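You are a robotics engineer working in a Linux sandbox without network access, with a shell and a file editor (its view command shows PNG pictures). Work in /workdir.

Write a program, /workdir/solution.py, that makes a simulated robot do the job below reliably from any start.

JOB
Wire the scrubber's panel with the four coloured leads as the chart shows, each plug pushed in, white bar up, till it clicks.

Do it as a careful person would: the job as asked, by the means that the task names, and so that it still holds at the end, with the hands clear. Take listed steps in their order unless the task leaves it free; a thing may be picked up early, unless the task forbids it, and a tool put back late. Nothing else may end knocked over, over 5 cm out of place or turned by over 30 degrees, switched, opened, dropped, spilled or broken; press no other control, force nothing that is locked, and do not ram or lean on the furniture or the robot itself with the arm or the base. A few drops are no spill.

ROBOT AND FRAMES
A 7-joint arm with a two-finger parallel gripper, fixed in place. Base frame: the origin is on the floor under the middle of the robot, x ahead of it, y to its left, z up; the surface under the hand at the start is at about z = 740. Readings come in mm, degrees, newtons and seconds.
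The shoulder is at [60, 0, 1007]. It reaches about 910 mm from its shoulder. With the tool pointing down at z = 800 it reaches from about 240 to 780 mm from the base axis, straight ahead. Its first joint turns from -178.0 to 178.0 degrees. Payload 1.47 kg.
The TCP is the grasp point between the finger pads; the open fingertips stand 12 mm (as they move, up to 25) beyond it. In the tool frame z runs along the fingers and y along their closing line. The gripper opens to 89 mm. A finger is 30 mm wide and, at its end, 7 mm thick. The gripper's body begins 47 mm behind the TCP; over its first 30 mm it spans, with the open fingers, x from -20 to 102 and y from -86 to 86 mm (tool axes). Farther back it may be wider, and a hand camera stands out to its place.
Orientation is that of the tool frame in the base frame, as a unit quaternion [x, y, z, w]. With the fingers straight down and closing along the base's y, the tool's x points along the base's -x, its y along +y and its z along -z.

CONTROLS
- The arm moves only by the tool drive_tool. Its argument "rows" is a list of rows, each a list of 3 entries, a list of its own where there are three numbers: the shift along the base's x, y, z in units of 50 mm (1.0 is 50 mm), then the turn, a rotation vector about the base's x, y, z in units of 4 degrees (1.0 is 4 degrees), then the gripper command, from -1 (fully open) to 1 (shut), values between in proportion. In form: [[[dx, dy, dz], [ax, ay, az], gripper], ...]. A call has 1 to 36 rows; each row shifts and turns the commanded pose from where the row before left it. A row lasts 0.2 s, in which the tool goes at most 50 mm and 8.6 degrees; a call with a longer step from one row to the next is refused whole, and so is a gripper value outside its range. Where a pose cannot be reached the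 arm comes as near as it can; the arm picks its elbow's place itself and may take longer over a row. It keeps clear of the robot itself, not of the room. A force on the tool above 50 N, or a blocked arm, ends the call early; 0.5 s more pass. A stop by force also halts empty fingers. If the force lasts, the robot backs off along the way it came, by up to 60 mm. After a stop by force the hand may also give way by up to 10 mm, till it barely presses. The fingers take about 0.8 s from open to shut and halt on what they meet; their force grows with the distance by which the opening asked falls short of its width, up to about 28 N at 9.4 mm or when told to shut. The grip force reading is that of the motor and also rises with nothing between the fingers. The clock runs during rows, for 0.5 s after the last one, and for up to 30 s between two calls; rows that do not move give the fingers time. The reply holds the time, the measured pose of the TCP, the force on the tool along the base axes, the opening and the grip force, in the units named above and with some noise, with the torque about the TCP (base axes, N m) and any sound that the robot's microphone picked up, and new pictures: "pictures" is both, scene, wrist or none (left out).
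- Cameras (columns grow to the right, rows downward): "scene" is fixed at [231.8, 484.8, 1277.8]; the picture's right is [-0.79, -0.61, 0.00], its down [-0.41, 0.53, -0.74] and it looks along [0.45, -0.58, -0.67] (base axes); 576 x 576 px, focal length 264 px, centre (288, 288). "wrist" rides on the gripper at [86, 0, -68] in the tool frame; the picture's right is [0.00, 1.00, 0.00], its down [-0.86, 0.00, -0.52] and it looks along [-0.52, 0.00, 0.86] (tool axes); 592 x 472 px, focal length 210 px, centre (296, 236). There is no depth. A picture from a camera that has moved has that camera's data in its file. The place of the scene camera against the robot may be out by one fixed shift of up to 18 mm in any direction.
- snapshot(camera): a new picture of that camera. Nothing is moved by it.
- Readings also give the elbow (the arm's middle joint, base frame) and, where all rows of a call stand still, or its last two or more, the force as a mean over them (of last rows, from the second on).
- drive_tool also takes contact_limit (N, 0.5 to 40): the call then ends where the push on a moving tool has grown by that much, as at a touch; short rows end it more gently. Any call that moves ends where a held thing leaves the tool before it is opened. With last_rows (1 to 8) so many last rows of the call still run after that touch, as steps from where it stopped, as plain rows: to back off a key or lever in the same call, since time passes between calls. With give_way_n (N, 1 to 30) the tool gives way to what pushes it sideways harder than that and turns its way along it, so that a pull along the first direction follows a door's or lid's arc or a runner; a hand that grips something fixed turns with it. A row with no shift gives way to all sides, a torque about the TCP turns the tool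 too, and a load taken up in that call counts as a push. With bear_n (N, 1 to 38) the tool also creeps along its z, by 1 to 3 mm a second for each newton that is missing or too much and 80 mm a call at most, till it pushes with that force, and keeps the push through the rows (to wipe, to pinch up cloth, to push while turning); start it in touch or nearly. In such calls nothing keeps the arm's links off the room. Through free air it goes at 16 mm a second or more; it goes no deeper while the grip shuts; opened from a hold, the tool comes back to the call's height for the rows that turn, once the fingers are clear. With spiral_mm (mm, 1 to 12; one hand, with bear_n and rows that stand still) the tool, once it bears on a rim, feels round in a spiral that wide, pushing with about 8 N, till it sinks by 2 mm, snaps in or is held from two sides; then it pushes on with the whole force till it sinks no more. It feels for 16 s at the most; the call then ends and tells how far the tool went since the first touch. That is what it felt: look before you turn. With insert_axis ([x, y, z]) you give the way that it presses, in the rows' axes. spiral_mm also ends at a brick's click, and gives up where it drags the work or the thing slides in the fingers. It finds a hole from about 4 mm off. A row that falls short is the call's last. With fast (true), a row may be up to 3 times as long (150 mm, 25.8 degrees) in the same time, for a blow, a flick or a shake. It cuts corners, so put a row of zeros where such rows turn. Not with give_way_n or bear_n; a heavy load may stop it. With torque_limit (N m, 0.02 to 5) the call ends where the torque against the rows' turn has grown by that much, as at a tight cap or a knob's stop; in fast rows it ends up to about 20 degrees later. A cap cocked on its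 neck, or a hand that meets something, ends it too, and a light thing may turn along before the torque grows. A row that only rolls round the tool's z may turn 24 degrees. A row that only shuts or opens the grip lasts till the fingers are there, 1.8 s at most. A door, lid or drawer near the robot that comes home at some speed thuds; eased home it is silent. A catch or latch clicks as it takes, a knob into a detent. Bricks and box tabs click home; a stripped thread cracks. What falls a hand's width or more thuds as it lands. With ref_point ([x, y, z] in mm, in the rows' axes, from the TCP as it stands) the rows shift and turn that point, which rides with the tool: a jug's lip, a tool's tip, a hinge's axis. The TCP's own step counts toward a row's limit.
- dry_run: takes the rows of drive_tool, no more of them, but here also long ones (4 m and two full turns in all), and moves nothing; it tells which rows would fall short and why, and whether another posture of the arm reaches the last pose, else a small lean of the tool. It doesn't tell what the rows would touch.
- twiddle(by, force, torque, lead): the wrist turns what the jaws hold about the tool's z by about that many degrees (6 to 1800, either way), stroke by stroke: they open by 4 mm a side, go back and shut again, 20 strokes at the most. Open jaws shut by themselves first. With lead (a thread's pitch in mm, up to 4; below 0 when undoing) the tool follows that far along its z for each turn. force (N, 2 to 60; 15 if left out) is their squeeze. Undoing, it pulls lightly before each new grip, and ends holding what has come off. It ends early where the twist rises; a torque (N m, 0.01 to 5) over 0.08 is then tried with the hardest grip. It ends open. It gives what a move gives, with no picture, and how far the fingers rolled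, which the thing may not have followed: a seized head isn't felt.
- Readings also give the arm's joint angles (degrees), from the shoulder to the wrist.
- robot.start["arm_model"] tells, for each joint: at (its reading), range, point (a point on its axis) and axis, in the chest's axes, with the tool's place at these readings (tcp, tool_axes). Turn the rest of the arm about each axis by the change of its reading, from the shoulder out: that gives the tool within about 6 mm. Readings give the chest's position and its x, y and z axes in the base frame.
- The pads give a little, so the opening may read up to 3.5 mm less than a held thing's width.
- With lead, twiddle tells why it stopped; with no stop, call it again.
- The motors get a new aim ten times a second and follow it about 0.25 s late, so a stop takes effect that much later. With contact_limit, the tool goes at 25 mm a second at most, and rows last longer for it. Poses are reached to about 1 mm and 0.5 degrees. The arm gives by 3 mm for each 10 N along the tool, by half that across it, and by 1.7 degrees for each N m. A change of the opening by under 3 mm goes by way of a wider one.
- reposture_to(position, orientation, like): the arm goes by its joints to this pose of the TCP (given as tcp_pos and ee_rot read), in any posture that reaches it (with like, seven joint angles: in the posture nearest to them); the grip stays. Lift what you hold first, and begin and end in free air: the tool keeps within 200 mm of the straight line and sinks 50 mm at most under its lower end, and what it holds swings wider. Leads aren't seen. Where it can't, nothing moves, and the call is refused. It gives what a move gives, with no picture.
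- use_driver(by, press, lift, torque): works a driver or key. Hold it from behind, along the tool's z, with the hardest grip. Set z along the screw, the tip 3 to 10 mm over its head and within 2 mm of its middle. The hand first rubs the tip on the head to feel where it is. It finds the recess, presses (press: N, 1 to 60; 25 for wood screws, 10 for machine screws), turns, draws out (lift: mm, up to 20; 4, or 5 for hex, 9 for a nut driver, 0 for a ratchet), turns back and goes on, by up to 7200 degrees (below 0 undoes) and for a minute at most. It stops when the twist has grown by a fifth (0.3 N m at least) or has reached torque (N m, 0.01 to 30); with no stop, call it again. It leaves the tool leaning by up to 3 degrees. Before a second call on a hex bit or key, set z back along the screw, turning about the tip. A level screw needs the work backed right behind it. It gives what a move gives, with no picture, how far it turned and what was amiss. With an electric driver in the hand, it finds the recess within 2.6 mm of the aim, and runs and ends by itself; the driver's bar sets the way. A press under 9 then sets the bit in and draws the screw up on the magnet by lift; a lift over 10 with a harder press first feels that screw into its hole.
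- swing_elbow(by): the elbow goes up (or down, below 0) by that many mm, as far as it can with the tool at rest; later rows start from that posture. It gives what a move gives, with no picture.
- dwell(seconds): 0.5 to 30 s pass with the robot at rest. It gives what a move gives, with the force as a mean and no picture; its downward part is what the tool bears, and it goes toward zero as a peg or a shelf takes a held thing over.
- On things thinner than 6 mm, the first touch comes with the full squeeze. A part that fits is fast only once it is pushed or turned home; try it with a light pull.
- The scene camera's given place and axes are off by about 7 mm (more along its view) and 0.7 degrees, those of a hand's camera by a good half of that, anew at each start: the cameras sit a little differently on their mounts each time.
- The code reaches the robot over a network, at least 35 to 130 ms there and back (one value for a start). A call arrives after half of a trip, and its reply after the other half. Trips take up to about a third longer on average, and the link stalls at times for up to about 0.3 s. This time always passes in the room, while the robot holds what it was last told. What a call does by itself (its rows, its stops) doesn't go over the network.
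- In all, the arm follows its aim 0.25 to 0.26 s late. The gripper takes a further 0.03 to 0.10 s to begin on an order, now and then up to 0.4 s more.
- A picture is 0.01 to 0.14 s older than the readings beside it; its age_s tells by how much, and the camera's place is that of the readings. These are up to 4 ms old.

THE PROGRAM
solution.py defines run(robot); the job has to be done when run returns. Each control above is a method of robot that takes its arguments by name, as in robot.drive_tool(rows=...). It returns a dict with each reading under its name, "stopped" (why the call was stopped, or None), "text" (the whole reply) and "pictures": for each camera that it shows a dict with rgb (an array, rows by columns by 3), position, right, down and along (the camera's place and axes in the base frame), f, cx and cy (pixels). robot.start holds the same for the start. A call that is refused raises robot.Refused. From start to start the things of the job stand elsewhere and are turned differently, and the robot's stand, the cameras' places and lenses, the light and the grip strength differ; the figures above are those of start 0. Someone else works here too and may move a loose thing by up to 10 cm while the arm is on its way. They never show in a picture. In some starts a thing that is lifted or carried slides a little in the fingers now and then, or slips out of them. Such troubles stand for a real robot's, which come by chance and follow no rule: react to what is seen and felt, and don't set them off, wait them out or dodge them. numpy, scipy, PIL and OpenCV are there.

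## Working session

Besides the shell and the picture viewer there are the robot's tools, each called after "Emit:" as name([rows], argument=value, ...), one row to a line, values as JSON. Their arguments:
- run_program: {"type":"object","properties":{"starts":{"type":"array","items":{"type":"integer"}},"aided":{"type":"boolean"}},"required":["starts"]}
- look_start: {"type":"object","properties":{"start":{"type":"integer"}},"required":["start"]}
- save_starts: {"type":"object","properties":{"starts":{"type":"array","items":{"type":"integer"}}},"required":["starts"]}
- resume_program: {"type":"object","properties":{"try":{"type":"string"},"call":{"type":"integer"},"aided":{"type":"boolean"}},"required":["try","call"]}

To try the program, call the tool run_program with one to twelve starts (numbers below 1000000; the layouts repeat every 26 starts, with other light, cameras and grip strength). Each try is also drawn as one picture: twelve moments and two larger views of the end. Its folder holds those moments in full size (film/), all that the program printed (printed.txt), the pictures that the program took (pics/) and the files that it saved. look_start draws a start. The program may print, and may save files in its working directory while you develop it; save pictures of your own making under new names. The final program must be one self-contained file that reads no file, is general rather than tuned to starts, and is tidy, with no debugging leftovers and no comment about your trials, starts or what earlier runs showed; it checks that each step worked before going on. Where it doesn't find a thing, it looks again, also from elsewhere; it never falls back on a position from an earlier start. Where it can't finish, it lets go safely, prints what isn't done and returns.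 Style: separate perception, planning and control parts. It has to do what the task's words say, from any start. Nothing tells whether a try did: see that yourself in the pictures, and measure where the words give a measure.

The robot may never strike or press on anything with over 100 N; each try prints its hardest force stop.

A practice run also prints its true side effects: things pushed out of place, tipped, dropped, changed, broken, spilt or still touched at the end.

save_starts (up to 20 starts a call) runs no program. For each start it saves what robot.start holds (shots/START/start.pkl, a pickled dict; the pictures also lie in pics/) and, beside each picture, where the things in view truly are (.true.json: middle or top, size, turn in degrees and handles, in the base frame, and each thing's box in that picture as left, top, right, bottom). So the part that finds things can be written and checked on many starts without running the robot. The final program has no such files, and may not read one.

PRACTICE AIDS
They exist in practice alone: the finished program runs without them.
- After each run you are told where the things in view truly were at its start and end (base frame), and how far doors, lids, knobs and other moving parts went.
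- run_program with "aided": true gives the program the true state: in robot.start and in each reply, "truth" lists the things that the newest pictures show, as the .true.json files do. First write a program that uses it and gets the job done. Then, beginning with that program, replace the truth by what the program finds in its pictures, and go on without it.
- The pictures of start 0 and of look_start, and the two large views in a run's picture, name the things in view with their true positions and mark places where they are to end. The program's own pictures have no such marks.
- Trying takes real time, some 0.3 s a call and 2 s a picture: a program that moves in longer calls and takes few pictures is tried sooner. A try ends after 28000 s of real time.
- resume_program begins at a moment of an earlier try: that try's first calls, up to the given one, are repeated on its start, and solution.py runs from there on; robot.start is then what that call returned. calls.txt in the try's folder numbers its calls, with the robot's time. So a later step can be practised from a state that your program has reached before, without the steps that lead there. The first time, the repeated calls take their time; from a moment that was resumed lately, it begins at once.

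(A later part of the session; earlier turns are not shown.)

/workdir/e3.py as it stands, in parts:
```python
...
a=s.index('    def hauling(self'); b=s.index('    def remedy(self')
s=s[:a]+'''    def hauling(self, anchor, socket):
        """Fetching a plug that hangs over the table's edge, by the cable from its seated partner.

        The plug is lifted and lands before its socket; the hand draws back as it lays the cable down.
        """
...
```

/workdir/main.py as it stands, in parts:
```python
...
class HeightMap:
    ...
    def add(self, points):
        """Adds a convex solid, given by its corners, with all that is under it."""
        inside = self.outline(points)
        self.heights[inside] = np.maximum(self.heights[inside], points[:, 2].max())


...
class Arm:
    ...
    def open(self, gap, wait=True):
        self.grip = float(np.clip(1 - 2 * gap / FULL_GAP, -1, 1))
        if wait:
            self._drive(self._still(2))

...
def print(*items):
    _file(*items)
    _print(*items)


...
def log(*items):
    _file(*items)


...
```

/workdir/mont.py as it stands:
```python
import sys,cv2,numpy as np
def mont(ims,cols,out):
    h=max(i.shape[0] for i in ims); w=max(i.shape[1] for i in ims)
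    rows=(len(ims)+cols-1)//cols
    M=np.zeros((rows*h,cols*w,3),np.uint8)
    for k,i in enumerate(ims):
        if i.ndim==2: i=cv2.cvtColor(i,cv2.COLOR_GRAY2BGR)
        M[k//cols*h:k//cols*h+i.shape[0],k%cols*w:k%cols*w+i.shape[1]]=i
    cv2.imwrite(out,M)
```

```bash
cd /workdir && cat src/b_perception.py src/z_dev.py; cat exp.sh rs.sh sub.py x5.py
```

```text
# ======================================================================================
# Perception
# ======================================================================================

class View:
    """A picture of the hand's camera, with the camera's pose in some frame."""

    def __init__(self, picture, gap):
        axes = np.stack([picture["right"], picture["down"], picture["along"]], axis=1)
        left, _, right = np.linalg.svd(axes)
        self.reported = np.eye(4)
        self.reported[:3, :3], self.reported[:3, 3] = left @ right, picture["position"]
        self.camera = self.reported
        self.focal = float(picture["f"])
        self.centre = np.array([picture["cx"], picture["cy"]]) - 0.5
        self.rgb = np.asarray(picture["rgb"], np.float32)
        self.grey = self.rgb.mean(axis=2)
        self.free = self._beside_hand(gap)
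        self.tint = self.leads = None

    def _beside_hand(self, gap):
        """Marks the pixels that the hand itself does not cover."""
        hand = pose(CAMERA_IN_HAND) @ np.array(
            [[0, 0.857, 0.515, 0], [1, 0, 0, 0], [0, 0.515, -0.857, 0], [0, 0, 0, 1]])
        covered = np.zeros(self.grey.shape, np.uint8)
        for box in finger_boxes(gap) + [((-20, 20), (-86, 86), (42, 60))]:
            outline = self.project(corners(*box), hand).astype(np.int32)
            cv2.fillConvexPoly(covered, cv2.convexHull(outline), 1)
        covered[int(self.centre[1] + 0.75 * self.focal):] = 1
        return cv2.dilate(covered, np.ones((17, 17), np.uint8)) == 0

    def project(self, points, camera=None):
        camera = self.camera if camera is None else camera
        local = (points - camera[:3, 3]) @ camera[:3, :3]
        return local[..., :2] / np.maximum(local[..., 2:], 1e-3) * self.focal + self.centre

    def read(self, image, pixels):
        """The image's values at these pixels (a 2-D grid of them); zero outside the picture."""
        pixels = np.clip(pixels, -9, 9999).astype(np.float32)
        return cv2.remap(image.astype(np.float32), pixels, None, cv2.INTER_LINEAR)

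    def sees(self, pixels):
        return self.read(self.free, pixels) > 0.99

    def without(self, solids):
        """The same view with these convex solids, each given by its corners, left out."""
        view, free = copy.copy(self), self.free.astype(np.uint8)
        for solid in solids:
            cv2.fillConvexPoly(free, cv2.convexHull(np.clip(self.project(solid), -999, 1999).astype(np.int32)), 0)
        view.free = free > 0
        return view

    def sort_colours(self, table_colour):
        """Sets the picture relative to the table's colour and marks each lead's pixels."""
        self.tint = self.rgb / table_colour.astype(np.float32)
        smooth = cv2.GaussianBlur(self.tint, (0, 0), 0.7)
        level = smooth.mean(axis=2)
        chroma = smooth - level[..., None]
        strength = np.linalg.norm(chroma, axis=2) + 1e-6
        self.leads = {}
        for name, colour in COLOURS.items():
            hue = colour - colour.mean()
            likeness = chroma @ (hue / np.linalg.norm(hue)).astype(np.float32) / strength
            vivid = strength > 0.5 * np.linalg.norm(hue) / colour.mean() * level
            self.leads[name] = (likeness > 0.94) & vivid & (strength > 0.11)


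def plane_grid(xs, ys, z):
    """Points of a level plane, as rows (x) by columns (y) by 3."""
    x, y = np.meshgrid(xs, ys, indexing="ij")
    return np.stack([x, y, np.full_like(x, z)], axis=-1)


# ---- The panel -----------------------------------------------------------------------

def panel_pattern():
    """Points of the panel (x, y, z) that look light (+1) or dark (-1)."""
    points = []
    for y in SOCKET_Y:
        points += [(7, y - 6, 52, 1), (7, y + 6, 52, 1), (0, y, 41, -1), (0, y, 30, 1)]
        if abs(y) < 100:
            points += [(LABEL_X, y + side, z, 1) for side in (-9, 9) for z in (63, 77)]
        else:
            points += [(LABEL_X, y + side, 77, 0.5) for side in (-25, 0, 25)]
    points += [(LABEL_X, y, z, -1) for y in range(-100, 101, 50) for z in (30, 52, 63, 77)]
    for y in range(-80, 81, 32):
        points += [(27, y, 88, 1), (42, y, 88, 1), (16, y, 88, -1), (55, y, 88, -1)]
    return np.array(points, float)


def search_panel(view, step=4.0, span=620.0):
    """Tries all places and turns around the camera. Returns the panel's rough pose and a score."""
    pattern = panel_pattern()
    border = int(320 / step)
    xs, ys = (view.reported[axis, 3] + np.arange(-span - 320, span + 320, step) for axis in (0, 1))
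    shade = np.log(cv2.GaussianBlur(view.grey, (0, 0), 0.8) + 15)
    shade -= shade.mean()
    planes = {}
    for z in set(pattern[:, 2]):
        pixels = view.project(plane_grid(xs, ys, TABLE_Z + z), view.reported)
        seen = view.sees(pixels).astype(np.float32)
        value = view.read(shade, pixels) * seen
        planes[z] = (seen, value, value * value)
    rows, columns = len(xs) - 2 * border, len(ys) - 2 * border
    bearing = np.degrees(np.arctan2(view.reported[1, 2], view.reported[0, 2]))
    best = (-1.0, np.eye(4))
    for yaw in bearing + np.arange(-75, 76, 3):
        offsets = np.round(transform(pose(yaw=yaw), pattern[:, :3]) / step).astype(int) + border
        sums = {sign: np.zeros((3, rows, columns), np.float32) for sign in set(pattern[:, 3])}
        for (row, column, _), (_, _, z, sign) in zip(offsets, pattern):
            for total, plane in zip(sums[sign], planes[z]):
                total += plane[row:row + rows, column:column + columns]
        count, value, square = sum(sums.values())
        signs, product, _ = sum(sign * total for sign, total in sums.items())
        sign_square = sum(sign * sign * total[0] for sign, total in sums.items())
        count = count + 1e-3
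        spread = (square - value ** 2 / count + 0.04 * count) * (sign_square - signs ** 2 / count)
        score = (product - signs * value / count) / np.sqrt(np.maximum(spread, 1e-3))
        score *= np.sqrt(count / len(pattern))
        row, column = np.unravel_index(score.argmax(), score.shape)
        if score[row, column] > best[0]:
            best = (score[row, column], pose([xs[row + border], ys[column + border], TABLE_Z], yaw))
    return best[1], float(best[0])


def panel_edges():
    """Points on the rims of the labels and sockets, each with the way to its lighter side."""
    edges = []

    def rim(x, y, z, half_width, half_height, inward, across, upward):
        for side in (-1, 1):
            edges.extend((x, y + side * half_width, z + up, 0, -side * inward, 0) for up in upward)
            edges.extend((x, y + over, z + side * half_height, 0, 0, -side * inward) for over in across)

    for y in SOCKET_Y:
        if abs(y) < 100:
            rim(LABEL_X, y, 70, 13, 13, 1, (-8, -3, 3, 8), (-8, -3, 3, 8))
        else:
            rim(LABEL_X, y, 70, 37, 12, 1, (-30, -15, 0, 15, 30), ())
        rim(0, y, SOCKET_Z, 9, 6, -1, (-6, 6), (-3, 0, 3))
        edges.extend((0, y + over, SOCKET_Z - 12, 0, 0, 1) for over in (-9, 0, 9))
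    edges = np.array(edges, float)
    return edges[:, :3], edges[:, 3:]


def match_edges(view, camera, reach):
    """Seeks each of the panel's edges within reach (mm) of where this camera pose puts it."""
    points, lighter = panel_edges()
    pixels = view.project(points, camera)
    along = view.project(points + np.cross(lighter, [1, 0, 0]), camera) - pixels
    along /= np.linalg.norm(along, axis=1, keepdims=True) + 1e-9
    normal = along[:, ::-1] * [1, -1]
    scale = ((view.project(points + lighter, camera) - pixels) * normal).sum(axis=1)
    normal *= np.sign(scale)[:, None]
    offsets = np.arange(-10, 10.1, 0.25)
    line = pixels[:, None] + offsets[None, :, None] * normal[:, None]
    smooth = cv2.GaussianBlur(view.grey, (0, 0), 0.6)
    profile = sum(view.read(smooth, line + side * along[:, None]) for side in (-1, 0, 1)) / 3
    slope = np.zeros_like(profile)
    slope[:, 2:-2] = profile[:, 4:] - profile[:, :-4]
    near = np.abs(offsets) <= np.clip(reach * np.abs(scale), 1.5, 8)[:, None]
    peak = np.where(near, slope, -999).argmax(axis=1)
    before, top, after = (slope[np.arange(len(peak)), peak + k] for k in (-1, 0, 1))
    found = offsets[peak] + 0.125 * (before - after) / np.minimum(before - 2 * top + after, -1e-3)
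    tried = view.sees(pixels[None])[0] & (np.abs(scale) > 0.35)
    good = tried & (top > 5) & (top >= before) & (top >= after)
    return points[good], (pixels + found[:, None] * normal)[good], normal[good], tried.sum()


@dataclass
class Calibration:
    panel: np.ndarray   # the panel's pose in the base frame
    mount: np.ndarray   # the camera's true pose relative to its reported one
    agreement: float    # the share of the panel's edges that lie where these two put them

    def camera(self, view):
        return inverse(self.panel) @ view.reported @ self.mount


def fit_edges(views, panel):
    """Fits the panel's pose and the error of the camera's mount to the edges in these views."""
    def model(x):
        return Calibration(panel @ pose(x[:3], x[3]), nudge(x[4:10]), 0.0)

    def misfit(x, matches):
        fit = model(x)
        errors = [((view.project(points, fit.camera(view)) - pixels) * normal).sum(axis=1) + x[10]
                  for view, (points, pixels, normal, _) in zip(views, matches)]
        height = fit.panel[2, 3] - TABLE_Z
        return np.concatenate(errors + [x[4:7] / 12, x[7:10] / 1.2, [height / 5, x[10]]])

    x = np.zeros(11)
    for reach in (9, 7, 5, 3, 2, 2):
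        matches = [match_edges(view, model(x).camera(view), reach) for view in views]
        result = least_squares(misfit, x, args=(matches,), loss="cauchy", f_scale=0.2 * reach)
        x = result.x
    fit = model(x)
    fit.agreement = (np.abs(result.fun[:-8]) < 0.6).sum() / max(sum(m[3] for m in matches), 60)
    return fit


def calibrate(views, panel):
    """The best fit from several starts around the panel's rough pose."""
    fits = []
    for x, yaw in ((0, 0), (-8, 0), (8, 0), (0, 2), (0, -2), (-16, 0), (16, 0)):
        fits.append(fit_edges(views, panel @ pose([x, 0, 0], yaw)))
        if fits[-1].agreement > 0.9:
            break
    return max(fits, key=lambda fit: fit.agreement)


def table_colour(views):
    """The usual colour of the table in front of the panel."""
    grid = plane_grid(np.arange(-220.0, -40, 6), np.arange(-320.0, 320, 6), 0)
    samples = [view.read(view.rgb, view.project(grid))[view.sees(view.project(grid))] for view in views]
    return np.median(np.concatenate(samples), axis=0)


# ---- The chart -----------------------------------------------------------------------

def read_chart(view):
    """Returns the colour for each socket, or None.

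    Under the chart's row of terminals eight coloured wires begin, in the order of the sockets.
    Many lines are drawn across the picture; those that cross just these eight have a vote.
    """
    names = list(COLOURS)
    smooth = cv2.GaussianBlur(view.tint, (0, 0), 0.6)
    chroma = smooth - smooth.mean(axis=2, keepdims=True)
    ys, slopes = np.arange(400.0, -400, -1), np.arange(-0.2, 0.21, 0.02)
    votes = {}
    for height, slope in itertools.product(np.arange(130.0, 340, 3), slopes):
        zs = height + slope * ys
        line = np.stack([140 + 0.58 * zs, ys, zs], axis=-1)
        pixels = view.project(line[None])
        seen = view.sees(pixels)[0]
        if seen.sum() < 300:
            continue
        tint = view.read(chroma, pixels)[0][seen]
        tint -= np.median(tint, axis=0)
        inked = np.concatenate([[0], np.linalg.norm(tint, axis=1) > 0.22, [0]]).astype(int)
        runs = np.flatnonzero(np.diff(inked)).reshape(-1, 2)
        if len(runs) != 8 or np.diff(runs).max() > 20:
            continue
        hues = np.array([colour - colour.mean() for colour in COLOURS.values()])
        hues /= np.linalg.norm(hues, axis=1, keepdims=True)
        order = tuple(names[(hues @ tint[a:b].mean(axis=0)).argmax()] for a, b in runs)
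        if sorted(order[2:6]) == sorted(order[:2] + order[6:]) == sorted(names):
            votes[order] = votes.get(order, 0) + 1
    winner = max(votes, key=votes.get, default=None)
    return winner if winner and votes[winner] >= max(4, 0.9 * sum(votes.values())) else None


# DEV
import pickle as _pickle
_views = []


_print = print


def _file(*items):
    with open("log.txt", "a") as f:
        _print(*items, file=f)


def print(*items):
    _file(*items)
    _print(*items)


def describe(plug):
    return "%s %s yaw %.1f pitch %.1f roll %.1f match %.2f" % (
        plug.colour, plug.place.round(1), heading(plug.pose), plug.pitch, plug.roll, plug.match)


def log(*items):
    _file(*items)


_n = [0]


def log_reply(reply):
    if reply.get("heard") or reply["stopped"]:
        _file("      t", reply["time_s"], "LIMIT" if "out of reach" in reply["text"] else "", "heard", reply.get("heard"), "stop", str(reply["stopped"])[:90], reply["contact_force"])


def log_view(arm):
    _views.append((arm.reply["pictures"]["wrist"]["position"], arm.gap, arm.reply["time_s"]))


def log_fit(fit):
    _file("panel", fit.panel[:3, 3].round(2), round(heading(fit.panel), 2), "mount", fit.mount[:3, 3].round(2),
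          Rotation.from_matrix(fit.mount[:3, :3]).as_rotvec(degrees=True).round(2), "agreement", round(fit.agreement, 2))


_surveys = []


def log_table(job):
    n = len(_views)
    _file("SURVEY", len(_surveys), "views", n - len(job.views), "to", n - 1, "t", job.arm.reply["time_s"], "seated", sorted(job.table.seated), "home", sorted(job.home))
    for plug in job.table.loose:
        _file("   plug", describe(plug))
    _surveys.append(dict(first=n - len(job.views), last=n - 1, side=job.arm.side, failures=[(f.kind, f.grasp.part, f.grasp.plug.pose.copy(), f.grasp.hand.copy()) for f in job.tried],
                         loose=[(p.colour, p.pose.copy(), p.match) for p in job.table.loose],
                         seated={s: (p.colour, p.pose.copy(), p.match) for s, p in job.table.seated.items()}))
    _pickle.dump(dict(views=_views, surveys=_surveys, frame=job.arm.frame, mount=job.arm.mount, tc=job.arm.table_colour, wiring=job.wiring), open("dev.pkl", "wb"))


def log_step(step, arm):
    g = step.grasp
    _file("STEP", step.kind, g.plug.colour, g.part, "->", step.socket, "side", step.side, "gap", g.gap, "cost %.1f/%.1f" % (g.cost, step.cost),
          "hand", g.hand[:3, 3].round(), Rotation.from_matrix(g.hand[:3, :3]).as_euler("ZYX", degrees=True).round(),
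          "to", step.path and step.path[-1][:3, 3].round(), "t", arm.reply["time_s"])


def joints(arm):
    return np.round(arm.reply["joint angles"]).astype(int).tolist()
# exp.sh run file : builds solution.py = main + calibration of run + experiment
cd /workdir; sh build.sh; python3 - "$1" "$2" <<'P'
import sys,pickle,numpy as np
d=pickle.load(open(f'runs/{sys.argv[1]}/dev.pkl','rb'))
s=open('main.py').read()+f'''
def prepared(robot):
    job=Job(robot); a=job.arm
    a.frame=np.array({d['frame'].tolist()}); a.mount=np.array({d['mount'].tolist()}); a.table_colour=np.array({d['tc'].tolist()}); job.wiring={d['wiring']}
    a.grip=1.0 if robot.start['grip_force']>10 else 1-2*robot.start['finger_gap']/FULL_GAP
    return job,a
def show(a,tag,held=np.eye(4),ref=np.zeros(3)):
    h=a.hand@held
    print(tag,'t',a.reply['time_s'],(h[:3,3]-ref).round(1),Rotation.from_matrix(h[:3,:3]).as_euler('ZYX',degrees=True).round(1),'F',(a.frame[:3,:3].T@a.reply['contact_force']).round(1),'gap',a.gap,'J',np.round(a.reply['joint angles']).astype(int).tolist())
'''+open(sys.argv[2]).read()
open('solution.py','w').write(s)
P
# rs.sh NNN : summary of a batch
cd /workdir; for d in runs/$1_start*; do f=$d/log.txt; [ -f $f ] || f=$d/printed.txt; echo "== $d  steps $(grep -c ^STEP $f) t $(tail -1 $d/calls.txt | cut -d' ' -f2) winds $(grep -c 'wind wrist' $f)"; grep -E "^(Setb|No pic|Cannot|Not done|Traceback|STEP (lay|drag|roll|press))|heard pop|LIMIT|pulled" $f | cut -c1-${2:-130}; done
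def sub(path, old, new):
    path='/workdir/src/'+{'a':'a_model','b':'b_perception','c':'c_plugs','d':'d_planning','e':'e_control','z':'z_dev'}[path]+'.py'
    s=open(path).read(); assert s.count(old)==1, (path, s.count(old), old); open(path,'w').write(s.replace(old,new))
def run(robot):
    job,a=prepared(robot); show(a,'start')
    a._drive(a._still(1),pictures='wrist')
    for i in range(10):
        a._drive([[[0,0,0.05],[0,0,0],1]]+a._still(1),contact_limit=7,**({'pictures':'wrist'} if i%3==2 else {})); show(a,str(a.reply['stopped'])[:60])
```

```bash
cd /workdir && cp -r src src_v5 && sed -n 120,140p runs/020_start51/calls.txt | cut -c1-250; grep -n -B12 -A8 "50" runs/020_start51/log.txt | grep -n -B12 -A8 "stop" | head -60; tail -30 solution.py | cut -c1-200
```

```text
120 261.9 s drive_tool
121 262.1 s dry_run
122 264.2 s drive_tool
123 265.0 s drive_tool
124 274.2 s dry_run
125 277.6 s drive_tool
126 278.3 s drive_tool
127 279.8 s drive_tool
128 283.4 s drive_tool
129 284.7 s drive_tool
130 286.1 s drive_tool
131 287.0 s drive_tool
132 288.0 s drive_tool
133 289.2 s drive_tool
134 290.7 s drive_tool
135 290.8 s dry_run
136 294.2 s drive_tool
137 294.9 s drive_tool
138 295.1 s dry_run
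139 296.8 s drive_tool
140 297.6 s drive_tool
15-20-      option yellow 2 regret 14.6 cover 0.0 burden 0.0 0.0
16-21-      option yellow 6 regret 19.4 cover 0.0 burden 0.0 0.5
17-22-      option green 5 regret 6.4 cover 0.0 burden 6.4 0.5
18-23-      option green 7 regret 6.3 cover 0.0 burden 12.0 1.3
19-24-      option blue 1 regret 0.0 cover 0.0 burden 0.0 0.0
20-25-      option blue 4 regret 9.0 cover 0.0 burden 0.0 0.0
21-26-STEP insert red body -> 0 side -1 gap 36.0 cost 0.0/0.0 hand [-35.   7.  26.] [-13.   0.   0.] to [-39. 290.  59.] t 56.3
22-27-   close red [-31.    6.3   8.4] yaw -12.7 pitch 0.0 roll 0.0 match 0.82
23-28-   down [1.2 1.1 0.4]
24-29:   gap 22.2 27.5 held [  5.    0.  -17.4] [5, 50, 44, 94, -42, 54, -147]
25-30-   in hand: off [ 1.2 -1.  -2.1] pitch -4.1
26-31-   at [-16.7   0.5   0.6] held [  4.4  -0.9 -17.9]
27:32-      t 109.8  heard None stop stopped in row 6: the force on the tool changed by as much as was asked; the commanded pos [-1.8, -0.3, -0.4]
28-33-   touched [-11.7   1.6   0.2]
29:34-      t 115.8  heard snap stop stopped in row 4: it sank and bears again, or is held from two sides; the commanded pose i [-0.3, -0.7, -1.7]
30-35-   pushed [-1.7 -0.6  0.9] snap 1 [37, 59, 47, 71, -42, 68, -140]
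31-36-      socket 0 [-0.6 -0.3  0.4] -1.0 match 0.9 2
32-37-      socket 1 [ 0.5  0.2 -1.6] 4.9 match 0.49 2
33---
34-97-   plug yellow [-217.1 -288.9    7.9] yaw -26.2 pitch 0.0 roll 0.0 match 0.82
35-98-   plug green [-114.4   40.7    9.8] yaw 75.1 pitch 0.0 roll 0.0 match 0.84
36-99-   plug blue [-39.1  90.6   8.3] yaw -8.7 pitch 0.0 roll 0.0 match 0.88
37-100-      option red 3 regret 8.3 cover 2.0 burden 0.0 26.5
38-101-      option yellow 2 regret 6.9 cover 13.2 burden 0.0 18.6
39-102-      option yellow 6 regret 13.4 cover 0.0 burden 0.0 0.0
40-103-      option green 5 regret 0.0 cover 0.0 burden 0.0 3.1
41-104-      option blue 4 regret 20.1 cover 0.0 burden 0.0 0.0
42-105-STEP insert green body -> 5 side 1 gap 36.0 cost 3.1/3.1 hand [-116.   35.   32.] [75.  0.  0.] to [-38. -75.  63.] t 265.0
43-106-   close green [-113.3   40.4    9.8] yaw 74.4 pitch 0.0 roll 0.0 match 0.88
44-107-   down [ 0.7 -1.  -0.5]
45-108-   gap 22.6 27.9 held [  6.3   0.  -22.3] [64, 28, -22, 117, 17, 38, 90]
46:109:      t 286.1  heard None stop stopped in row 2: the force on the tool passed its limit at 50 N (the readings are from af [-0.8, 0.5, -0.1]
47:110-      t 288.0  heard None stop stopped in row 2: the force on the tool changed by as much as was asked; the commanded pos [-0.4, -0.1, 0.1]
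48:111:Setback with a green plug: the arm was stopped: stopped in row 2: the force on the tool passed its limit at 50 N (the readings are from after the stop); the commanded pose is now the measured one
49-112-      socket 1 [-0.3 -0.2  0. ] -0.2 match 0.89 1
50-113-      socket 7 [-1.2 -0.1  0.5] -1.7 match 0.9 1
51-114-SURVEY 4 views 32 to 35 t 302.8 seated [0, 1, 7] home [0, 1, 7]
52-115-   plug red [-103.7    0.8    8.2] yaw -68.2 pitch 0.0 roll 0.0 match 0.90
53-116-   plug yellow [-179.1 -196.     8. ] yaw -32.8 pitch 0.0 roll 0.0 match 0.84
54-117-   plug yellow [-217.1 -288.9    8. ] yaw -26.2 pitch 0.0 roll 0.0 match 0.82
55-118-   plug green [-114.9   40.1   17.9] yaw 79.0 pitch -0.1 roll -6.0 match 0.89
56-119-   plug blue [-39.1  90.7   8.1] yaw -8.2 pitch 0.0 roll 0.0 match 0.87
--
61-162-   plug yellow [-216.9 -288.4    8.9] yaw -26.1 pitch 0.0 roll 0.0 match 0.82
62-163-   plug yellow [-179.3 -195.7    8.3] yaw -32.8 pitch 0.0 roll 0.0 match 0.82
63-164-   plug blue [-39.1  90.6   8.5] yaw -7.9 pitch 0.0 roll 0.0 match 0.87
64-165-      option yellow 2 regret 7.5 cover 46.0 burden 0.0 28.7
65-166-      option yellow 6 regret 13.1 cover 0.0 burden 0.0 0.5
66-167-      option blue 4 regret 0.0 cover 0.0 burden 0.0 0.0
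67-168-STEP insert blue body -> 4 side -1 gap 36.0 cost 0.0/0.0 hand [-45.  91.  26.] [-8.  0.  0.] to [-39. -25.  59.] t 414.2
68-169-   close blue [-39.9  91.1   8.5] yaw -8.0 pitch 0.0 roll 0.0 match 0.85
69-170-   down [ 1.6 -0.4  0.1]
70-171:   gap 21.8 28.4 held [  6.1   0.  -18.4] [6, 54, 54, 96, -50, 58, -140]
71-172-   in hand: off [ 2.2 -0.5 -1.7] pitch -0.8
72-173-   at [-17.2   0.3   0.6] held [  6.2  -0.4 -18.2]
73:174-      t 448.2  heard None stop stopped in row 7: the force on the tool changed by as much as was asked; the commanded pos [-1.1, 0.5, -0.3]
74-175-   touched [-10.2   0.    0.6]
75:176-      t 452.0  heard snap stop stopped in row 4: it sank and bears again, or is held from two sides; the commanded pose i [0.3, 0.1, -0.2]
76-177-   pushed [-1.5  0.3  1. ] snap 1 [0, 56, 54, 84, -47, 67, -162]
77-178-      socket 1 [ 0.1 -0.1  0.1] -0.3 match 0.89 1
        _file("   plug", describe(plug))
    _surveys.append(dict(first=n - len(job.views), last=n - 1, side=job.arm.side, failures=[(f.kind, f.grasp.part, f.grasp.plug.pose.copy(), f.grasp.hand.copy()) for f in job.tried],
                         loose=[(p.colour, p.pose.copy(), p.match) for p in job.table.loose],
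                         seated={s: (p.colour, p.pose.copy(), p.match) for s, p in job.table.seated.items()}))
    _pickle.dump(dict(views=_views, surveys=_surveys, frame=job.arm.frame, mount=job.arm.mount, tc=job.arm.table_colour, wiring=job.wiring), open("dev.pkl", "wb"))


def log_step(step, arm):
    g = step.grasp
    _file("STEP", step.kind, g.plug.colour, g.part, "->", step.socket, "side", step.side, "gap", g.gap, "cost %.1f/%.1f" % (g.cost, step.cost),
          "hand", g.hand[:3, 3].round(), Rotation.from_matrix(g.hand[:3, :3]).as_euler("ZYX", degrees=True).round(),
          "to", step.path and step.path[-1][:3, 3].round(), "t", arm.reply["time_s"])


def joints(arm):
    return np.round(arm.reply["joint angles"]).astype(int).tolist()

def prepared(robot):
    job=Job(robot); a=job.arm
    a.frame=np.array([[0.7061394043665484, -0.7080728363670339, 0.0, 547.4240727729374], [0.7080728363670339, 0.7061394043665484, 0.0, 405.20208301797555], [0.0, 0.0, 1.0, 739.0447480367419], [0.0, 0.
    a.grip=1.0 if robot.start['grip_force']>10 else 1-2*robot.start['finger_gap']/FULL_GAP
    return job,a
def show(a,tag,held=np.eye(4),ref=np.zeros(3)):
    h=a.hand@held
    print(tag,'t',a.reply['time_s'],(h[:3,3]-ref).round(1),Rotation.from_matrix(h[:3,:3]).as_euler('ZYX',degrees=True).round(1),'F',(a.frame[:3,:3].T@a.reply['contact_force']).round(1),'gap',a.gap,'J'
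def run(robot):
    job,a=prepared(robot); show(a,'start')
    a._drive(a._still(1),pictures='wrist')
    for i in range(10):
        a._drive([[[0,0,0.05],[0,0,0],1]]+a._still(1),contact_limit=7,**({'pictures':'wrist'} if i%3==2 else {})); show(a,str(a.reply['stopped'])[:60])
```

Emit:
resume_program(try="020_start51", call=129)

```text
start 51: the program ran to its end; ended at 293 s after 11 calls; force stops 1, the hardest at 50 N; side effects: none; picture: runs/021_start51/film.png
truly, at the start (base frame, mm): red lead middle [452.0, 287.0, 743.0]; red plug middle [522.0, 390.0, 748.0], turned -124.0 degrees; red plug middle [578.0, 302.0, 748.0], turned -136.0 degrees; blue lead middle [334.0, 407.0, 743.0]; blue plug middle [388.0, 521.0, 748.0], turned -140.0 degrees; blue plug middle [456.0, 442.0, 748.0], turned -135.0 degrees; yellow lead middle [472.0, 56.0, 742.0]; yellow plug middle [562.0, 139.0, 749.0], turned -162.0 degrees; yellow plug middle [599.0, 49.0, 748.0], turned -169.0 degrees; green lead middle [481.0, 179.0, 745.0]; green plug middle [498.0, 310.0, 749.0], turned -120.0 degrees; green plug middle [594.0, 236.0, 748.0], turned -115.0 degrees
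truly, at the end (base frame, mm): red lead middle [333.0, 427.0, 756.0]; red plug middle [334.0, 602.0, 780.0], turned -152.0 degrees; red plug middle [487.0, 313.0, 748.0], turned -17.0 degrees; blue lead middle [342.0, 415.0, 753.0]; blue plug middle [404.0, 531.0, 781.0], turned -136.0 degrees; blue plug middle [456.0, 441.0, 748.0], turned -168.0 degrees; yellow lead middle [470.0, 61.0, 742.0]; green lead middle [566.0, 206.0, 754.0]; green plug middle [426.0, 353.0, 750.0], turned -6.0 degrees; wiring chart middle [761.0, 602.0, 910.0], turned -45.0 degrees
start t 283.0 [-116.3   34.9   42.2] [75.   0.5  0.6] F [ 0.7 -0.4  1.7] gap 0.0 J [64, 27, -22, 117, 15, 40, 92]
None t 284.8 [-116.5   34.8   44.2] [75.   0.5  0.6] F [-0.1  0.6  0.1] gap 0.0 J [64, 26, -23, 117, 15, 40, 92]
None t 285.7 [-116.5   34.7   46.6] [75.   0.5  0.6] F [-0.3  0.3  0.8] gap 0.0 J [64, 26, -23, 117, 15, 40, 92]
None t 286.7 [-116.6   34.8   49.3] [75.   0.5  0.6] F [ 0.3  0.4 -0.6] gap 0.0 J [64, 26, -23, 117, 15, 41, 92]
None t 287.6 [-116.8   33.6   51.4] [75.   0.5  0.6] F [ 0.3 -0.   0.7] gap 0.0 J [64, 26, -23, 117, 14, 41, 92]
None t 288.6 [-115.9   33.6   54.5] [75.   0.5  0.6] F [-0.3  0.1  0.1] gap 0.0 J [64, 25, -23, 117, 14, 42, 92]
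None t 289.6 [-115.5   34.5   56.6] [75.   0.5  0.6] F [0.2 0.4 0.1] gap 0.0 J [65, 25, -23, 117, 14, 42, 93]
None t 290.5 [-115.9   34.9   59.8] [75.   0.4  0.5] F [-0.7  0.1 -0.3] gap 0.0 J [65, 25, -23, 117, 14, 42, 93]
None t 291.5 [-115.9   34.9   61.6] [75.   0.4  0.5] F [-0.5 -0.4  0.1] gap 0.0 J [65, 24, -23, 116, 14, 42, 93]
None t 292.4 [-115.9   34.9   64.4] [75.   0.5  0.6] F [ 1.3  0.5 -0.9] gap 0.0 J [65, 24, -24, 116, 13, 43, 93]
None t 293.4 [-115.9   34.8   66.7] [75.   0.5  0.6] F [ 0.4  0.8 -0.6] gap 0.0 J [65, 24, -24, 116, 13, 43, 93]
```

```bash
cd /workdir && ls runs/021_start51 runs/021_start51/pics | head -40; cat runs/021_start51/calls.txt | tail -16; cat runs/021_start51/printed.txt | head -5; cat vs.py; cat sc.py
```

```text
runs/021_start51:
calls.txt
film
film.png
log.txt
pics
printed.txt
solution.py

runs/021_start51/pics:
157_wrist.json
157_wrist.png
160_wrist.json
160_wrist.png
164_wrist.json
164_wrist.png
167_wrist.json
167_wrist.png
125 276.1 s drive_tool
126 276.9 s drive_tool
127 278.4 s drive_tool
128 281.8 s drive_tool
129 283.0 s drive_tool
130 283.8 s drive_tool
131 284.8 s drive_tool
132 285.7 s drive_tool
133 286.7 s drive_tool
134 287.6 s drive_tool
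135 288.6 s drive_tool
136 289.6 s drive_tool
137 290.5 s drive_tool
138 291.5 s drive_tool
139 292.4 s drive_tool
140 293.4 s drive_tool
start t 283.0 [-116.3   34.9   42.2] [75.   0.5  0.6] F [ 0.7 -0.4  1.7] gap 0.0 J [64, 27, -22, 117, 15, 40, 92]
None t 284.8 [-116.5   34.8   44.2] [75.   0.5  0.6] F [-0.1  0.6  0.1] gap 0.0 J [64, 26, -23, 117, 15, 40, 92]
None t 285.7 [-116.5   34.7   46.6] [75.   0.5  0.6] F [-0.3  0.3  0.8] gap 0.0 J [64, 26, -23, 117, 15, 40, 92]
None t 286.7 [-116.6   34.8   49.3] [75.   0.5  0.6] F [ 0.3  0.4 -0.6] gap 0.0 J [64, 26, -23, 117, 15, 41, 92]
None t 287.6 [-116.8   33.6   51.4] [75.   0.5  0.6] F [ 0.3 -0.   0.7] gap 0.0 J [64, 26, -23, 117, 14, 41, 92]
import sys,cv2,glob
from mont import mont
# vs.py run cols [crop] view-indexes
run=sys.argv[1]; cols=int(sys.argv[2]); ids=sys.argv[3:]; crop=ids[0]=='c'; ids=ids[crop:]
L=sorted(glob.glob(f'runs/{run}/pics/*_wrist.png'),key=lambda p:int(p.split('/')[-1].split('_')[0]))[1:]
ims=[]
for i in ids:
    im=cv2.imread(L[int(i)])[::-1,::-1].copy()
    if crop: im=cv2.resize(im[110:260,211:381],None,fx=3,fy=3,interpolation=cv2.INTER_CUBIC)
    cv2.putText(im,i+' '+L[int(i)].split('/')[-1][:3],(5,20),0,0.7,(0,255,255),2); ims.append(im)
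mont(ims,cols,'v/a.png')
import sys,cv2,glob
from mont import mont
run=sys.argv[1]; ims=[]
for p in sorted(glob.glob(f'runs/{run}/pics/*_scene.png'))[int(sys.argv[2]):]:
    a=cv2.resize(cv2.imread(p),(472,472)); b=cv2.imread(p.replace('scene','wrist'))[::-1,::-1]
    import numpy as np
    ims.append(cv2.resize(np.hstack([a,b]),None,fx=0.85,fy=0.85))
mont(ims,2,'v/a.png')
```

```bash
cd /workdir && python3 -c "
import cv2,glob
from mont import mont
ims=[cv2.imread(p)[::-1,::-1].copy() for p in sorted(glob.glob('runs/021_start51/pics/*.png'))]
ims=[cv2.resize(im[90:330,146:446],None,fx=2,fy=2,interpolation=cv2.INTER_CUBIC) for im in ims]
mont(ims,2,'v/a.png')"
```

```text
(no output)
```

View /workdir/v/a.png

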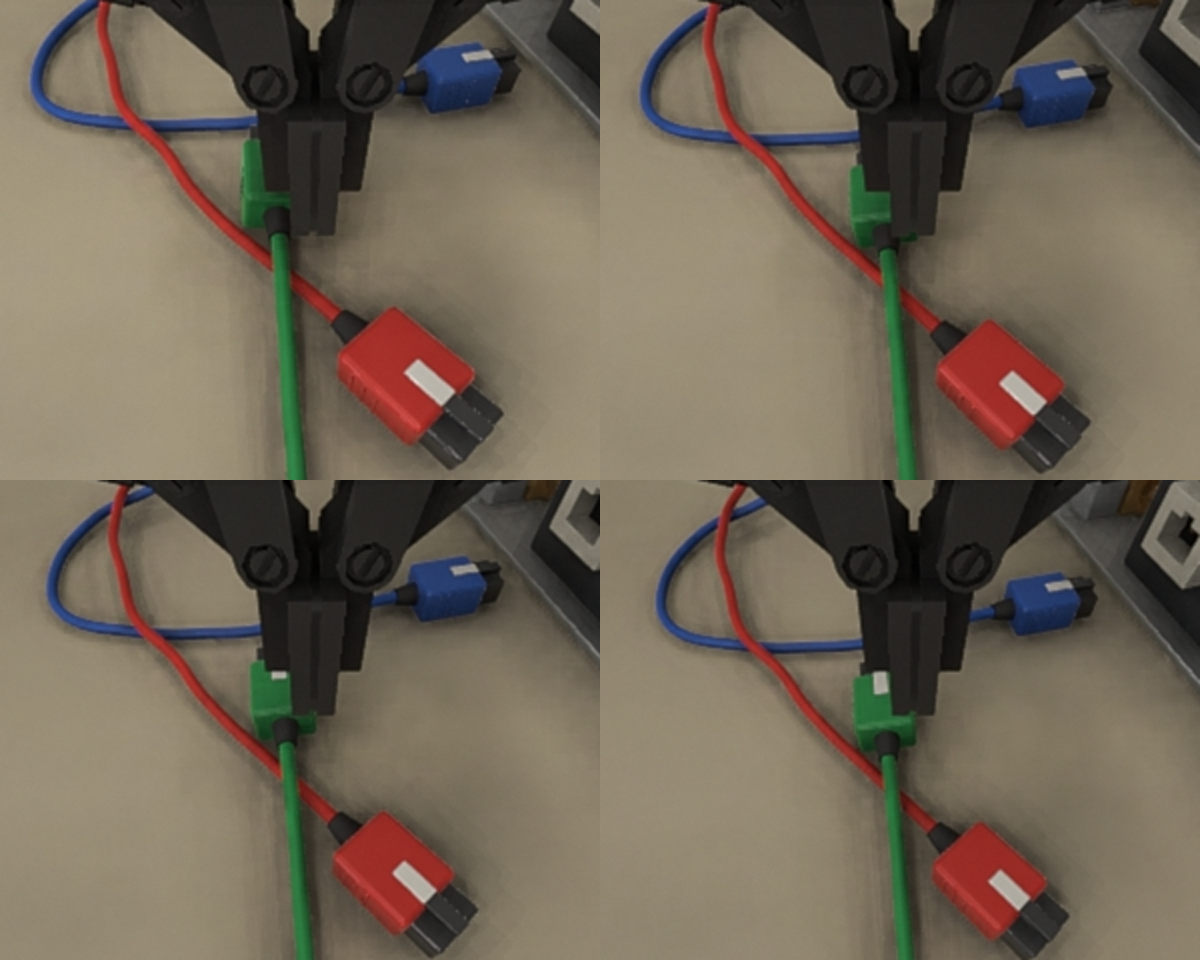

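```bash
cd /workdir && grep -h -B7 -A8 "snap 0" runs/020_start*/log.txt runs/018_start*/log.txt runs/017_start*/log.txt 2>/dev/null | grep -v -E "socket [0-9]|option|remedy" | cut -c1-170 | head -120; ls runs | cut -c1-3 | uniq -c
```

```text
   down [ 1.  -0.5  0.4]
   gap 21.8 28.0 held [  4.5   0.  -17.2] [106, -40, -112, 132, -56, 46, -128]
   in hand: off [ 0.6  1.8 -0.7] pitch -6.8
   at [-17.2   0.2   1.4] held [  4.4   1.8 -17.3]
      t 779.5  heard None stop stopped in row 7: the force on the tool changed by as much as was asked; the commanded pos [-0.8, 0.1, 0.0]
   touched [-10.5   0.5   0.7]
      t 784.9  heard None stop stopped in row 4: it sank and bears again, or is held from two sides; the commanded pose i [-1.1, -0.1, 0.3]
   pushed [-4.7  0.7  3.6] snap 0 [106, -50, -110, 113, -54, 63, -158]
   in hand: off [ 0.7  0.2 -0.6] pitch -5.9
   at [-17.9   0.2   1.2] held [  4.    1.9 -16.9]
      t 792.2  heard None stop stopped in row 8: the force on the tool changed by as much as was asked; the commanded pos [-1.3, 0.5, 0.4]
   touched [-11.2   0.6   0.5]
      t 797.4  heard snap stop stopped in row 4: it sank and bears again, or is held from two sides; the commanded pose i [-0.6, -0.4, -0.1]
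   pushed [-1.7  0.3  3.2] snap 1 [106, -51, -110, 112, -56, 62, -158]
--
   down [-0.2 -1.3 -0.6]
   gap 22.2 28.4 held [  9.7   0.  -24.2] [75, -33, -107, 140, -40, 42, 79]
   in hand: off [-0.9 -1.7  3.4] pitch -1.2
   at [-16.9  -0.2  -0.1] held [ 11.   -1.7 -22.9]
      t 628.7  heard None stop stopped in row 8: the force on the tool changed by as much as was asked; the commanded pos [-1.3, -0.3, 0.1]
   touched [-11.4  -0.4   0.7]
      t 638.5  heard None stop stopped in row 4: it sank and bears again, or is held from two sides; the commanded pose i [-1.1, -0.4, -0.6]
   pushed [-5.4 -0.8  5. ] snap 0 [111, -34, -137, 110, -31, 43, 170]
   in hand: off [-1.4  0.5  1.3] pitch -1.6
   at [-16.3  -0.9   0.4] held [ 11.3  -1.3 -23.3]
      t 645.6  heard None stop stopped in row 7: the force on the tool changed by as much as was asked; the commanded pos [-1.0, -0.3, -0.2]
   touched [-10.9  -1.2  -1.1]
   pushed [-11.6  11.4  -1.8] snap 0 [107, -34, -134, 114, -29, 39, 169]
   in hand: off [-1.2  0.1  1.1] pitch -1.4
   at [-17.1   0.2   1.2] held [ 11.2  -1.2 -23.3]
      t 663.7  heard None stop stopped in row 7: the force on the tool changed by as much as was asked; the commanded pos [-1.0, -0.2, -0.5]
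   touched [-11.    0.1   0.8]
      t 670.8  heard None stop stopped in row 4: it sank and bears again, or is held from two sides; the commanded pose i [-0.8, 0.2, -0.2]
   pushed [-3.6 -0.3  4.5] snap 0 [111, -37, -136, 106, -31, 48, 169]
      t 679.2  heard None stop stopped in row 14: the force on the tool changed by as much as was asked; the commanded po [0.4, -0.1, 0.8]
Setback with a green plug: the plug would not go in
--
   down [-1.6  0.4  0.4]
   gap 22.0 27.7 held [  7.    0.  -17.2] [2, 42, -41, 106, 57, 44, 94]
   in hand: off [-0.2 -0.9 -0.4] pitch -3.7
   at [-17.2   0.6   0.3] held [  6.7  -0.9 -17.5]
      t 918.2  heard None stop stopped in row 8: the force on the tool changed by as much as was asked; the commanded pos [-0.8, -0.4, 0.0]
   touched [-11.3   0.7   0.4]
      t 927.7  heard None stop stopped in row 4: it sank and bears again, or is held from two sides; the commanded pose i [-0.5, -1.8, -1.5]
   pushed [-2.9  0.5  4.2] snap 0 [13, 40, -50, 106, 45, 51, 122]
   in hand: off [-0.7 -0.3  0.4] pitch -3.0
   at [-16.7  -0.3   0.5] held [  6.8  -1.2 -17.9]
      t 934.8  heard None stop stopped in row 8: the force on the tool changed by as much as was asked; the commanded pos [-1.4, -0.6, 0.2]
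   touched [-10.9  -0.8  -0.1]
      t 945.4  heard None stop stopped in row 4: it sank and bears again, or is held from two sides; the commanded pose i [-0.8, -0.7, 0.0]
   pushed [-5.3 -0.5  4.4] snap 0 [12, 40, -49, 106, 44, 52, 120]
   in hand: off [-0.7  0.   0.7] pitch -2.3
   at [-16.3   0.3  -0.3] held [  6.7  -1.2 -17.8]
      t 952.6  heard None stop stopped in row 7: the force on the tool changed by as much as was asked; the commanded pos [-1.3, 0.3, 0.4]
   touched [-11.3  -1.   -1.1]
      t 963.6  heard snap stop stopped in row 4: it sank and bears again, or is held from two sides; the commanded pose i [-0.9, -0.7, 0.0]
   pushed [-2.  -0.2  3.9] snap 1 [13, 40, -49, 106, 43, 50, 122]
      1 003
      1 004
      1 005
      1 006
      1 007
      1 008
      4 009
      1 010
      1 011
      1 012
      1 013
     12 014
      1 015
     12 016
      1 017
      1 018
      1 019
     12 020
      1 021
```

```bash
cd /workdir && cat > ps.py <<'E'
import re,glob,sys,numpy as np
rows=[]
num=r'\[\s*([-\d.]+)\s+([-\d.]+)\s+([-\d.]+)\s*\]'
for f in sorted(glob.glob('runs/*/log.txt')):
    if int(f[5:8])<int(sys.argv[1]): continue
    cur={}
    for l in open(f):
        if l.startswith('STEP'): cur={'lean':-float(re.findall(num,l)[1][1]) if len(re.findall(num,l))>1 else 0,'sock':l.split()[5],'n':0}
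        m=re.search(r'in hand: off '+num+r' pitch ([-\d.]+)',l)
        if m: cur['off']=[float(x) for x in m.groups()[:3]]; cur['pitch']=float(m.group(4))
        m=re.search(r'   at '+num+' held '+num,l)
        if m: cur['at']=[float(x) for x in m.groups()[:3]]; cur['held']=[float(x) for x in m.groups()[3:]]
        m=re.search(r'touched '+num,l)
        if m: cur['touched']=[float(x) for x in m.groups()]
        m=re.search(r'pushed '+num+r' snap (\d)',l)
        if m:
            cur['n']+=1
            rows.append(dict(cur,pushed=[float(x) for x in m.groups()[:3]],snap=int(m.group(4)),f=f[5:-8]))
print(len(rows),sum(r['snap']==0 for r in rows))
P=np.array([r['pushed'] for r in rows if r['snap']]); print('pushed',P.mean(0).round(1),P.std(0).round(1),np.percentile(P[:,2],[5,25,50,75,95]))
T=np.array([r['touched'] for r in rows if r['snap']]); print('touched',T.mean(0).round(1),T.std(0).round(1))
X=np.array([[1,r['pitch'],r['lean'],r['held'][0],r['held'][2]+18,r['off'][2]] for r in rows if r['snap']])
for k in range(3):
    c=np.linalg.lstsq(X,P[:,k],rcond=None)[0]; print(k,c.round(2),(X@c-P[:,k]).std().round(2))
print('pitch',np.percentile(X[:,1],[5,25,50,75,95]))
for r in rows:
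    if not r['snap'] or r['pushed'][2]>2.8: print(r['f'],r['sock'],r['n'],'lean',r['lean'],'pitch',r['pitch'],'off',r['off'],'held',r['held'],'touched',r['touched'],'pushed',r['pushed'],r['snap'])
E
python3 ps.py 14
```

```text
198 6
pushed [-1.   0.1  1. ] [0.6 0.3 0.7] [0.1 0.6 1.1 1.4 2. ]
touched [-9.5  0.   0.4] [1.4 0.4 0.6]
0 [-1.03  0.04 -0.03  0.02 -0.05  0.  ] 0.58
1 [ 0.23  0.01 -0.   -0.03 -0.01 -0.03] 0.31
2 [1.33 0.06 0.06 0.   0.17 0.08] 0.59
pitch [-6.035 -3.625 -2.3   -0.175  2.29 ]
020_start50 3 1 lean -0.0 pitch -6.8 off [0.6, 1.8, -0.7] held [4.4, 1.8, -17.3] touched [-10.5, 0.5, 0.7] pushed [-4.7, 0.7, 3.6] 0
020_start50 3 2 lean -0.0 pitch -5.9 off [0.7, 0.2, -0.6] held [4.0, 1.9, -16.9] touched [-11.2, 0.6, 0.5] pushed [-1.7, 0.3, 3.2] 1
020_start66 5 1 lean 8.0 pitch -1.2 off [-0.9, -1.7, 3.4] held [11.0, -1.7, -22.9] touched [-11.4, -0.4, 0.7] pushed [-5.4, -0.8, 5.0] 0
020_start66 5 2 lean 8.0 pitch -1.6 off [-1.4, 0.5, 1.3] held [11.3, -1.3, -23.3] touched [-10.9, -1.2, -1.1] pushed [-11.6, 11.4, -1.8] 0
020_start66 5 3 lean 8.0 pitch -1.4 off [-1.2, 0.1, 1.1] held [11.2, -1.2, -23.3] touched [-11.0, 0.1, 0.8] pushed [-3.6, -0.3, 4.5] 0
020_start66 5 1 lean 14.0 pitch -3.7 off [-0.2, -0.9, -0.4] held [6.7, -0.9, -17.5] touched [-11.3, 0.7, 0.4] pushed [-2.9, 0.5, 4.2] 0
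020_start66 5 2 lean 14.0 pitch -3.0 off [-0.7, -0.3, 0.4] held [6.8, -1.2, -17.9] touched [-10.9, -0.8, -0.1] pushed [-5.3, -0.5, 4.4] 0
020_start66 5 3 lean 14.0 pitch -2.3 off [-0.7, 0.0, 0.7] held [6.7, -1.2, -17.8] touched [-11.3, -1.0, -1.1] pushed [-2.0, -0.2, 3.9] 1
```

```bash
cd /workdir && grep -h "^panel \[" runs/*/log.txt | python3 -c "
import sys,re,numpy as np
for l in sorted(set(sys.stdin)):
    m=re.match(r'panel \[(.*?)\] ([-\d.]+)',l); p=np.array(m.group(1).split(),float); y=np.radians(float(m.group(2)))
    d=p[:2]-[60,0]; print(round(np.degrees(y)), 'shoulder in panel', round(-(d[0]*np.cos(y)+d[1]*np.sin(y))), round(-(-d[0]*np.sin(y)+d[1]*np.cos(y))))
" | sort | uniq | column -c 200; grep -h -E "wind wrist" runs/020*/log.txt | head -70 | cut -c1-90 | column -c 200; ls *.py | head -50; grep -l arm_model *.py
```

```text
ba.py
base.py
ch1.py
ch2.py
ch3.py
ch4.py
ch5.py
ch6.py
crop.py
cs.py
drags.py
e1.py
e2.py
e3.py
e4.py
fake.py
flat.py
h1.py
h2.py
h3.py
inhand.py
lay.py
lays.py
main.py
mont.py
off.py
ortho.py
ps.py
rect.py
rect2.py
rect3.py
rect4.py
refind.py
sc.py
sheet.py
solution.py
sub.py
t1.py
t2.py
t3.py
t4.py
tools.py
vs.py
x1.py
x2.py
x3.py
x4.py
x5.pybash: column: command not found
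bash: column: command not found
```

```bash
cd /workdir && grep -h "^panel \[" runs/*/log.txt | python3 -c "
import sys,re,numpy as np
out=set()
for l in sorted(set(sys.stdin)):
    m=re.match(r'panel \[(.*?)\] ([-\d.]+)',l); p=np.array(m.group(1).split(),float); y=np.radians(float(m.group(2)))
    d=p[:2]-[60,0]; out.add((round(np.degrees(y)), int(round(-(d[0]*np.cos(y)+d[1]*np.sin(y)),-1)), int(round(-(-d[0]*np.sin(y)+d[1]*np.cos(y)),-1))))
print(sorted(out))
"; grep -h -E "wind wrist" runs/020*/log.txt | cut -c15-90 | paste - - - ; grep -B12 -A3 "fell short" runs/020_start48/log.txt | cut -c1-170
```

```text
[(0, -520, 100), (0, -520, 150), (0, -520, 200), (0, -510, 150), (45, -630, 10), (45, -630, 50), (45, -630, 60), (45, -630, 110), (45, -580, 10), (45, -580, 60), (45, -580, 110), (45, -580, 160), (45, -580, 210)]
1 was 1 [-158, -36, 115, 100, 36, 68, 127]	1 was 1 [-155, -41, 119, 104, 42, 64, 127]	1 was 1 [-167, -36, 121, 95, 33, 68, 126]
1 was 1 [-167, -37, 120, 94, 34, 69, 125]	1 was 1 [127, 37, -129, 163, 38, 50, 114]	1 was 1 [-171, -42, 119, 89, 38, 71, 122]
1 was -1 [-17, 56, 52, 57, -45, 65, -169]	1 was 1 [-133, -70, 112, 55, 60, 87, 132]	1 was 1 [126, 39, -69, 100, 39, 69, 175]
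-1 was 1 [31, 57, -48, 51, 48, 77, 129]	1 was -1 [49, 50, 57, 74, -41, 77, -121]	-1 was 1 [74, 46, -60, 83, 40, 74, 146]
1 was -1 [0, 39, 46, 84, -29, 70, -175]	-1 was 1 [121, 42, -58, 86, 37, 72, 176]	1 was -1 [70, 32, 15, 83, -8, 66, -139]
-1 was 1 [122, 42, -59, 86, 37, 72, 176]	-1 was -1 [127, -38, -94, 114, -42, 57, -175]	1 was -1 [13, 41, 66, 95, -40, 71, -138]
1 was 1 [140, 17, -87, 124, 20, 57, 176]	1 was 1 [140, 17, -88, 124, 21, 57, 175]	1 was 1 [141, 17, -88, 125, 20, 56, 175]
1 was 1 [-157, -71, 118, 52, 74, 78, 111]	1 was 1 [131, 44, -96, 123, 47, 71, 148]	1 was 1 [139, 32, -93, 124, 36, 63, 163]
-1 was 1 [32, 0, 6, 127, 0, 54, 174]	1 was -1 [-52, 54, 89, 107, -56, 80, -168]	1 was 1 [141, 16, -89, 125, 20, 56, 175]
1 was 1 [-133, -40, 100, 110, 43, 69, 130]	-1 was 1 [20, 29, -72, 110, 31, 63, 116]	1 was -1 [76, -47, -105, 96, -47, 75, -171]
-1 was -1 [144, -62, -84, 108, -67, 77, -151]	1 was -1 [-29, 55, 52, 59, -43, 70, -169]	-1 was 1 [79, 26, -61, 107, 26, 62, 143]
-1 was -1 [152, -52, -108, 92, -51, 75, -170]	-1 was -1 [50, -2, -16, 148, -12, -1, -169]	-1 was -1 [144, -12, -103, 116, -19, 20, -173]
1 was -1 [25, 42, 66, 94, -40, 72, -126]	1 was 1 [138, 39, -73, 103, 40, 69, 176]	1 was 1 [-156, -60, 127, 48, 54, 80, 122]
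1 was 1 [141, 30, -84, 118, 34, 63, 175]	1 was 1 [141, 31, -84, 118, 35, 63, 176]	-1 was 1 [34, 31, -38, 91, 20, 65, 127]
1 was -1 [-40, 47, 61, 82, -42, 75, -172]	1 was 1 [-140, -50, 118, 78, 44, 78, 113]	1 was 1 [138, 6, -94, 127, 8, 54, 175]
1 was 1 [142, 33, -86, 118, 37, 64, 174]	1 was 1 [140, 7, -95, 127, 9, 54, 175]	-1 was 1 [11, 57, -48, 51, 45, 82, 110]
1 was -1 [-39, 59, 51, 54, -48, 53, -168]	-1 was 1 [35, 1, -2, 125, 0, 54, 168]	1 was -1 [-43, 65, 66, 54, -63, 58, -164]
-1 was -1 [141, -7, -96, 124, -10, 44, -175]	-1 was -1 [-10, -3, 50, 148, -11, -1, -166]	-1 was -1 [144, -34, -88, 112, -62, 36, -140]
1 was -1 [28, 35, 64, 100, -34, 67, -122]	1 was 1 [135, 40, -67, 98, 39, 70, 175]	1 was 1 [131, 22, -93, 126, 26, 58, 158]
1 was 1 [135, 40, -67, 98, 39, 70, 175]	1 was 1 [130, 21, -92, 125, 25, 58, 159]	-1 was 1 [3, 21, 5, 98, -2, 60, 144]
-1 was -1 [163, -75, -85, 121, -74, 86, -139]	1 was -1 [-45, 43, 67, 93, -41, 73, -171]	1 was 1 [-126, -59, 119, 75, 48, 76, 128]
-1 was 1 [18, 0, 21, 126, 0, 53, 175]	-1 was -1 [138, -45, -84, 123, -48, 71, -150]	-1 was -1 [142, -66, -84, 107, -65, 89, -155]
-1 was -1 [131, -76, -78, 105, -73, 98, -161]	1 was 1 [-142, -34, 96, 118, 49, 68, 67]	1 was 1 [-146, -35, 108, 106, 36, 67, 130]
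-1 was 1 [60, 22, -96, 127, 26, 58, 129]	-1 was -1 [143, -51, -86, 114, -58, 67, -149]	1 was -1 [-25, 54, 54, 64, -42, 80, -172]
-1 was 1 [38, 47, -48, 73, 34, 75, 125]	1 was -1 [-25, 53, 54, 66, -40, 80, -172]	-1 was -1 [143, -62, -83, 108, -67, 77, -152]
1 was -1 [-18, 58, 42, 47, -35, 84, -172]	1 was 1 [-142, -67, 119, 61, 66, 74, 120]	-1 was 1 [36, 59, -49, 49, 40, 85, 136]
1 was -1 [51, 58, 50, 52, -40, 84, -136]	1 was -1 [97, -61, -119, 57, -56, 62, -166]	-1 was 1 [90, 59, -89, 102, 59, 83, 164]
1 was -1 [-34, 35, 71, 106, -36, 66, -130]		
SURVEY 5 views 42 to 46 t 409.3 seated [1, 2, 3, 4, 5] home [1, 2, 3, 4, 5]
   plug red [-108.6  110.4    8. ] yaw 18.2 pitch 0.0 roll 0.0 match 0.85
   plug yellow [ -80.1 -197.1    9.3] yaw -48.4 pitch 0.0 roll 0.0 match 0.79
   plug green [ -84.2 -149.     8.1] yaw -7.1 pitch 0.0 roll 0.0 match 0.89
      option red 0 regret 0.0 cover 0.0 burden 0.0 0.5
      option yellow 6 regret 11.7 cover 0.0 burden 0.0 1.1
      option green 7 regret 0.0 cover 0.0 burden 0.0 9.8
STEP insert red body -> 0 side -1 gap 36.0 cost 0.0/0.5 hand [-114.  109.   26.] [18.  0.  0.] to [-38. 290.  59.] t 409.3
   wind wrist -1 was 1 [3, 21, 5, 98, -2, 60, 144]
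   close red [-108.6  110.4    8. ] yaw 18.2 pitch 0.0 roll 0.0 match 0.90
   down [-0.7  0.5 -0.2]
   gap 22.0 21.4 held [  6.    0.  -17.5] [168, -65, -102, 121, -73, 68, -141]
Setback with a red plug: the arm fell short
   wind wrist -1 was -1 [163, -75, -85, 121, -74, 86, -139]
      socket 1 [-0.2  0.1 -0.5] 1.5 match 0.9 1
      socket 2 [-1.3  0.   0.5] -0.7 match 0.88 2
```

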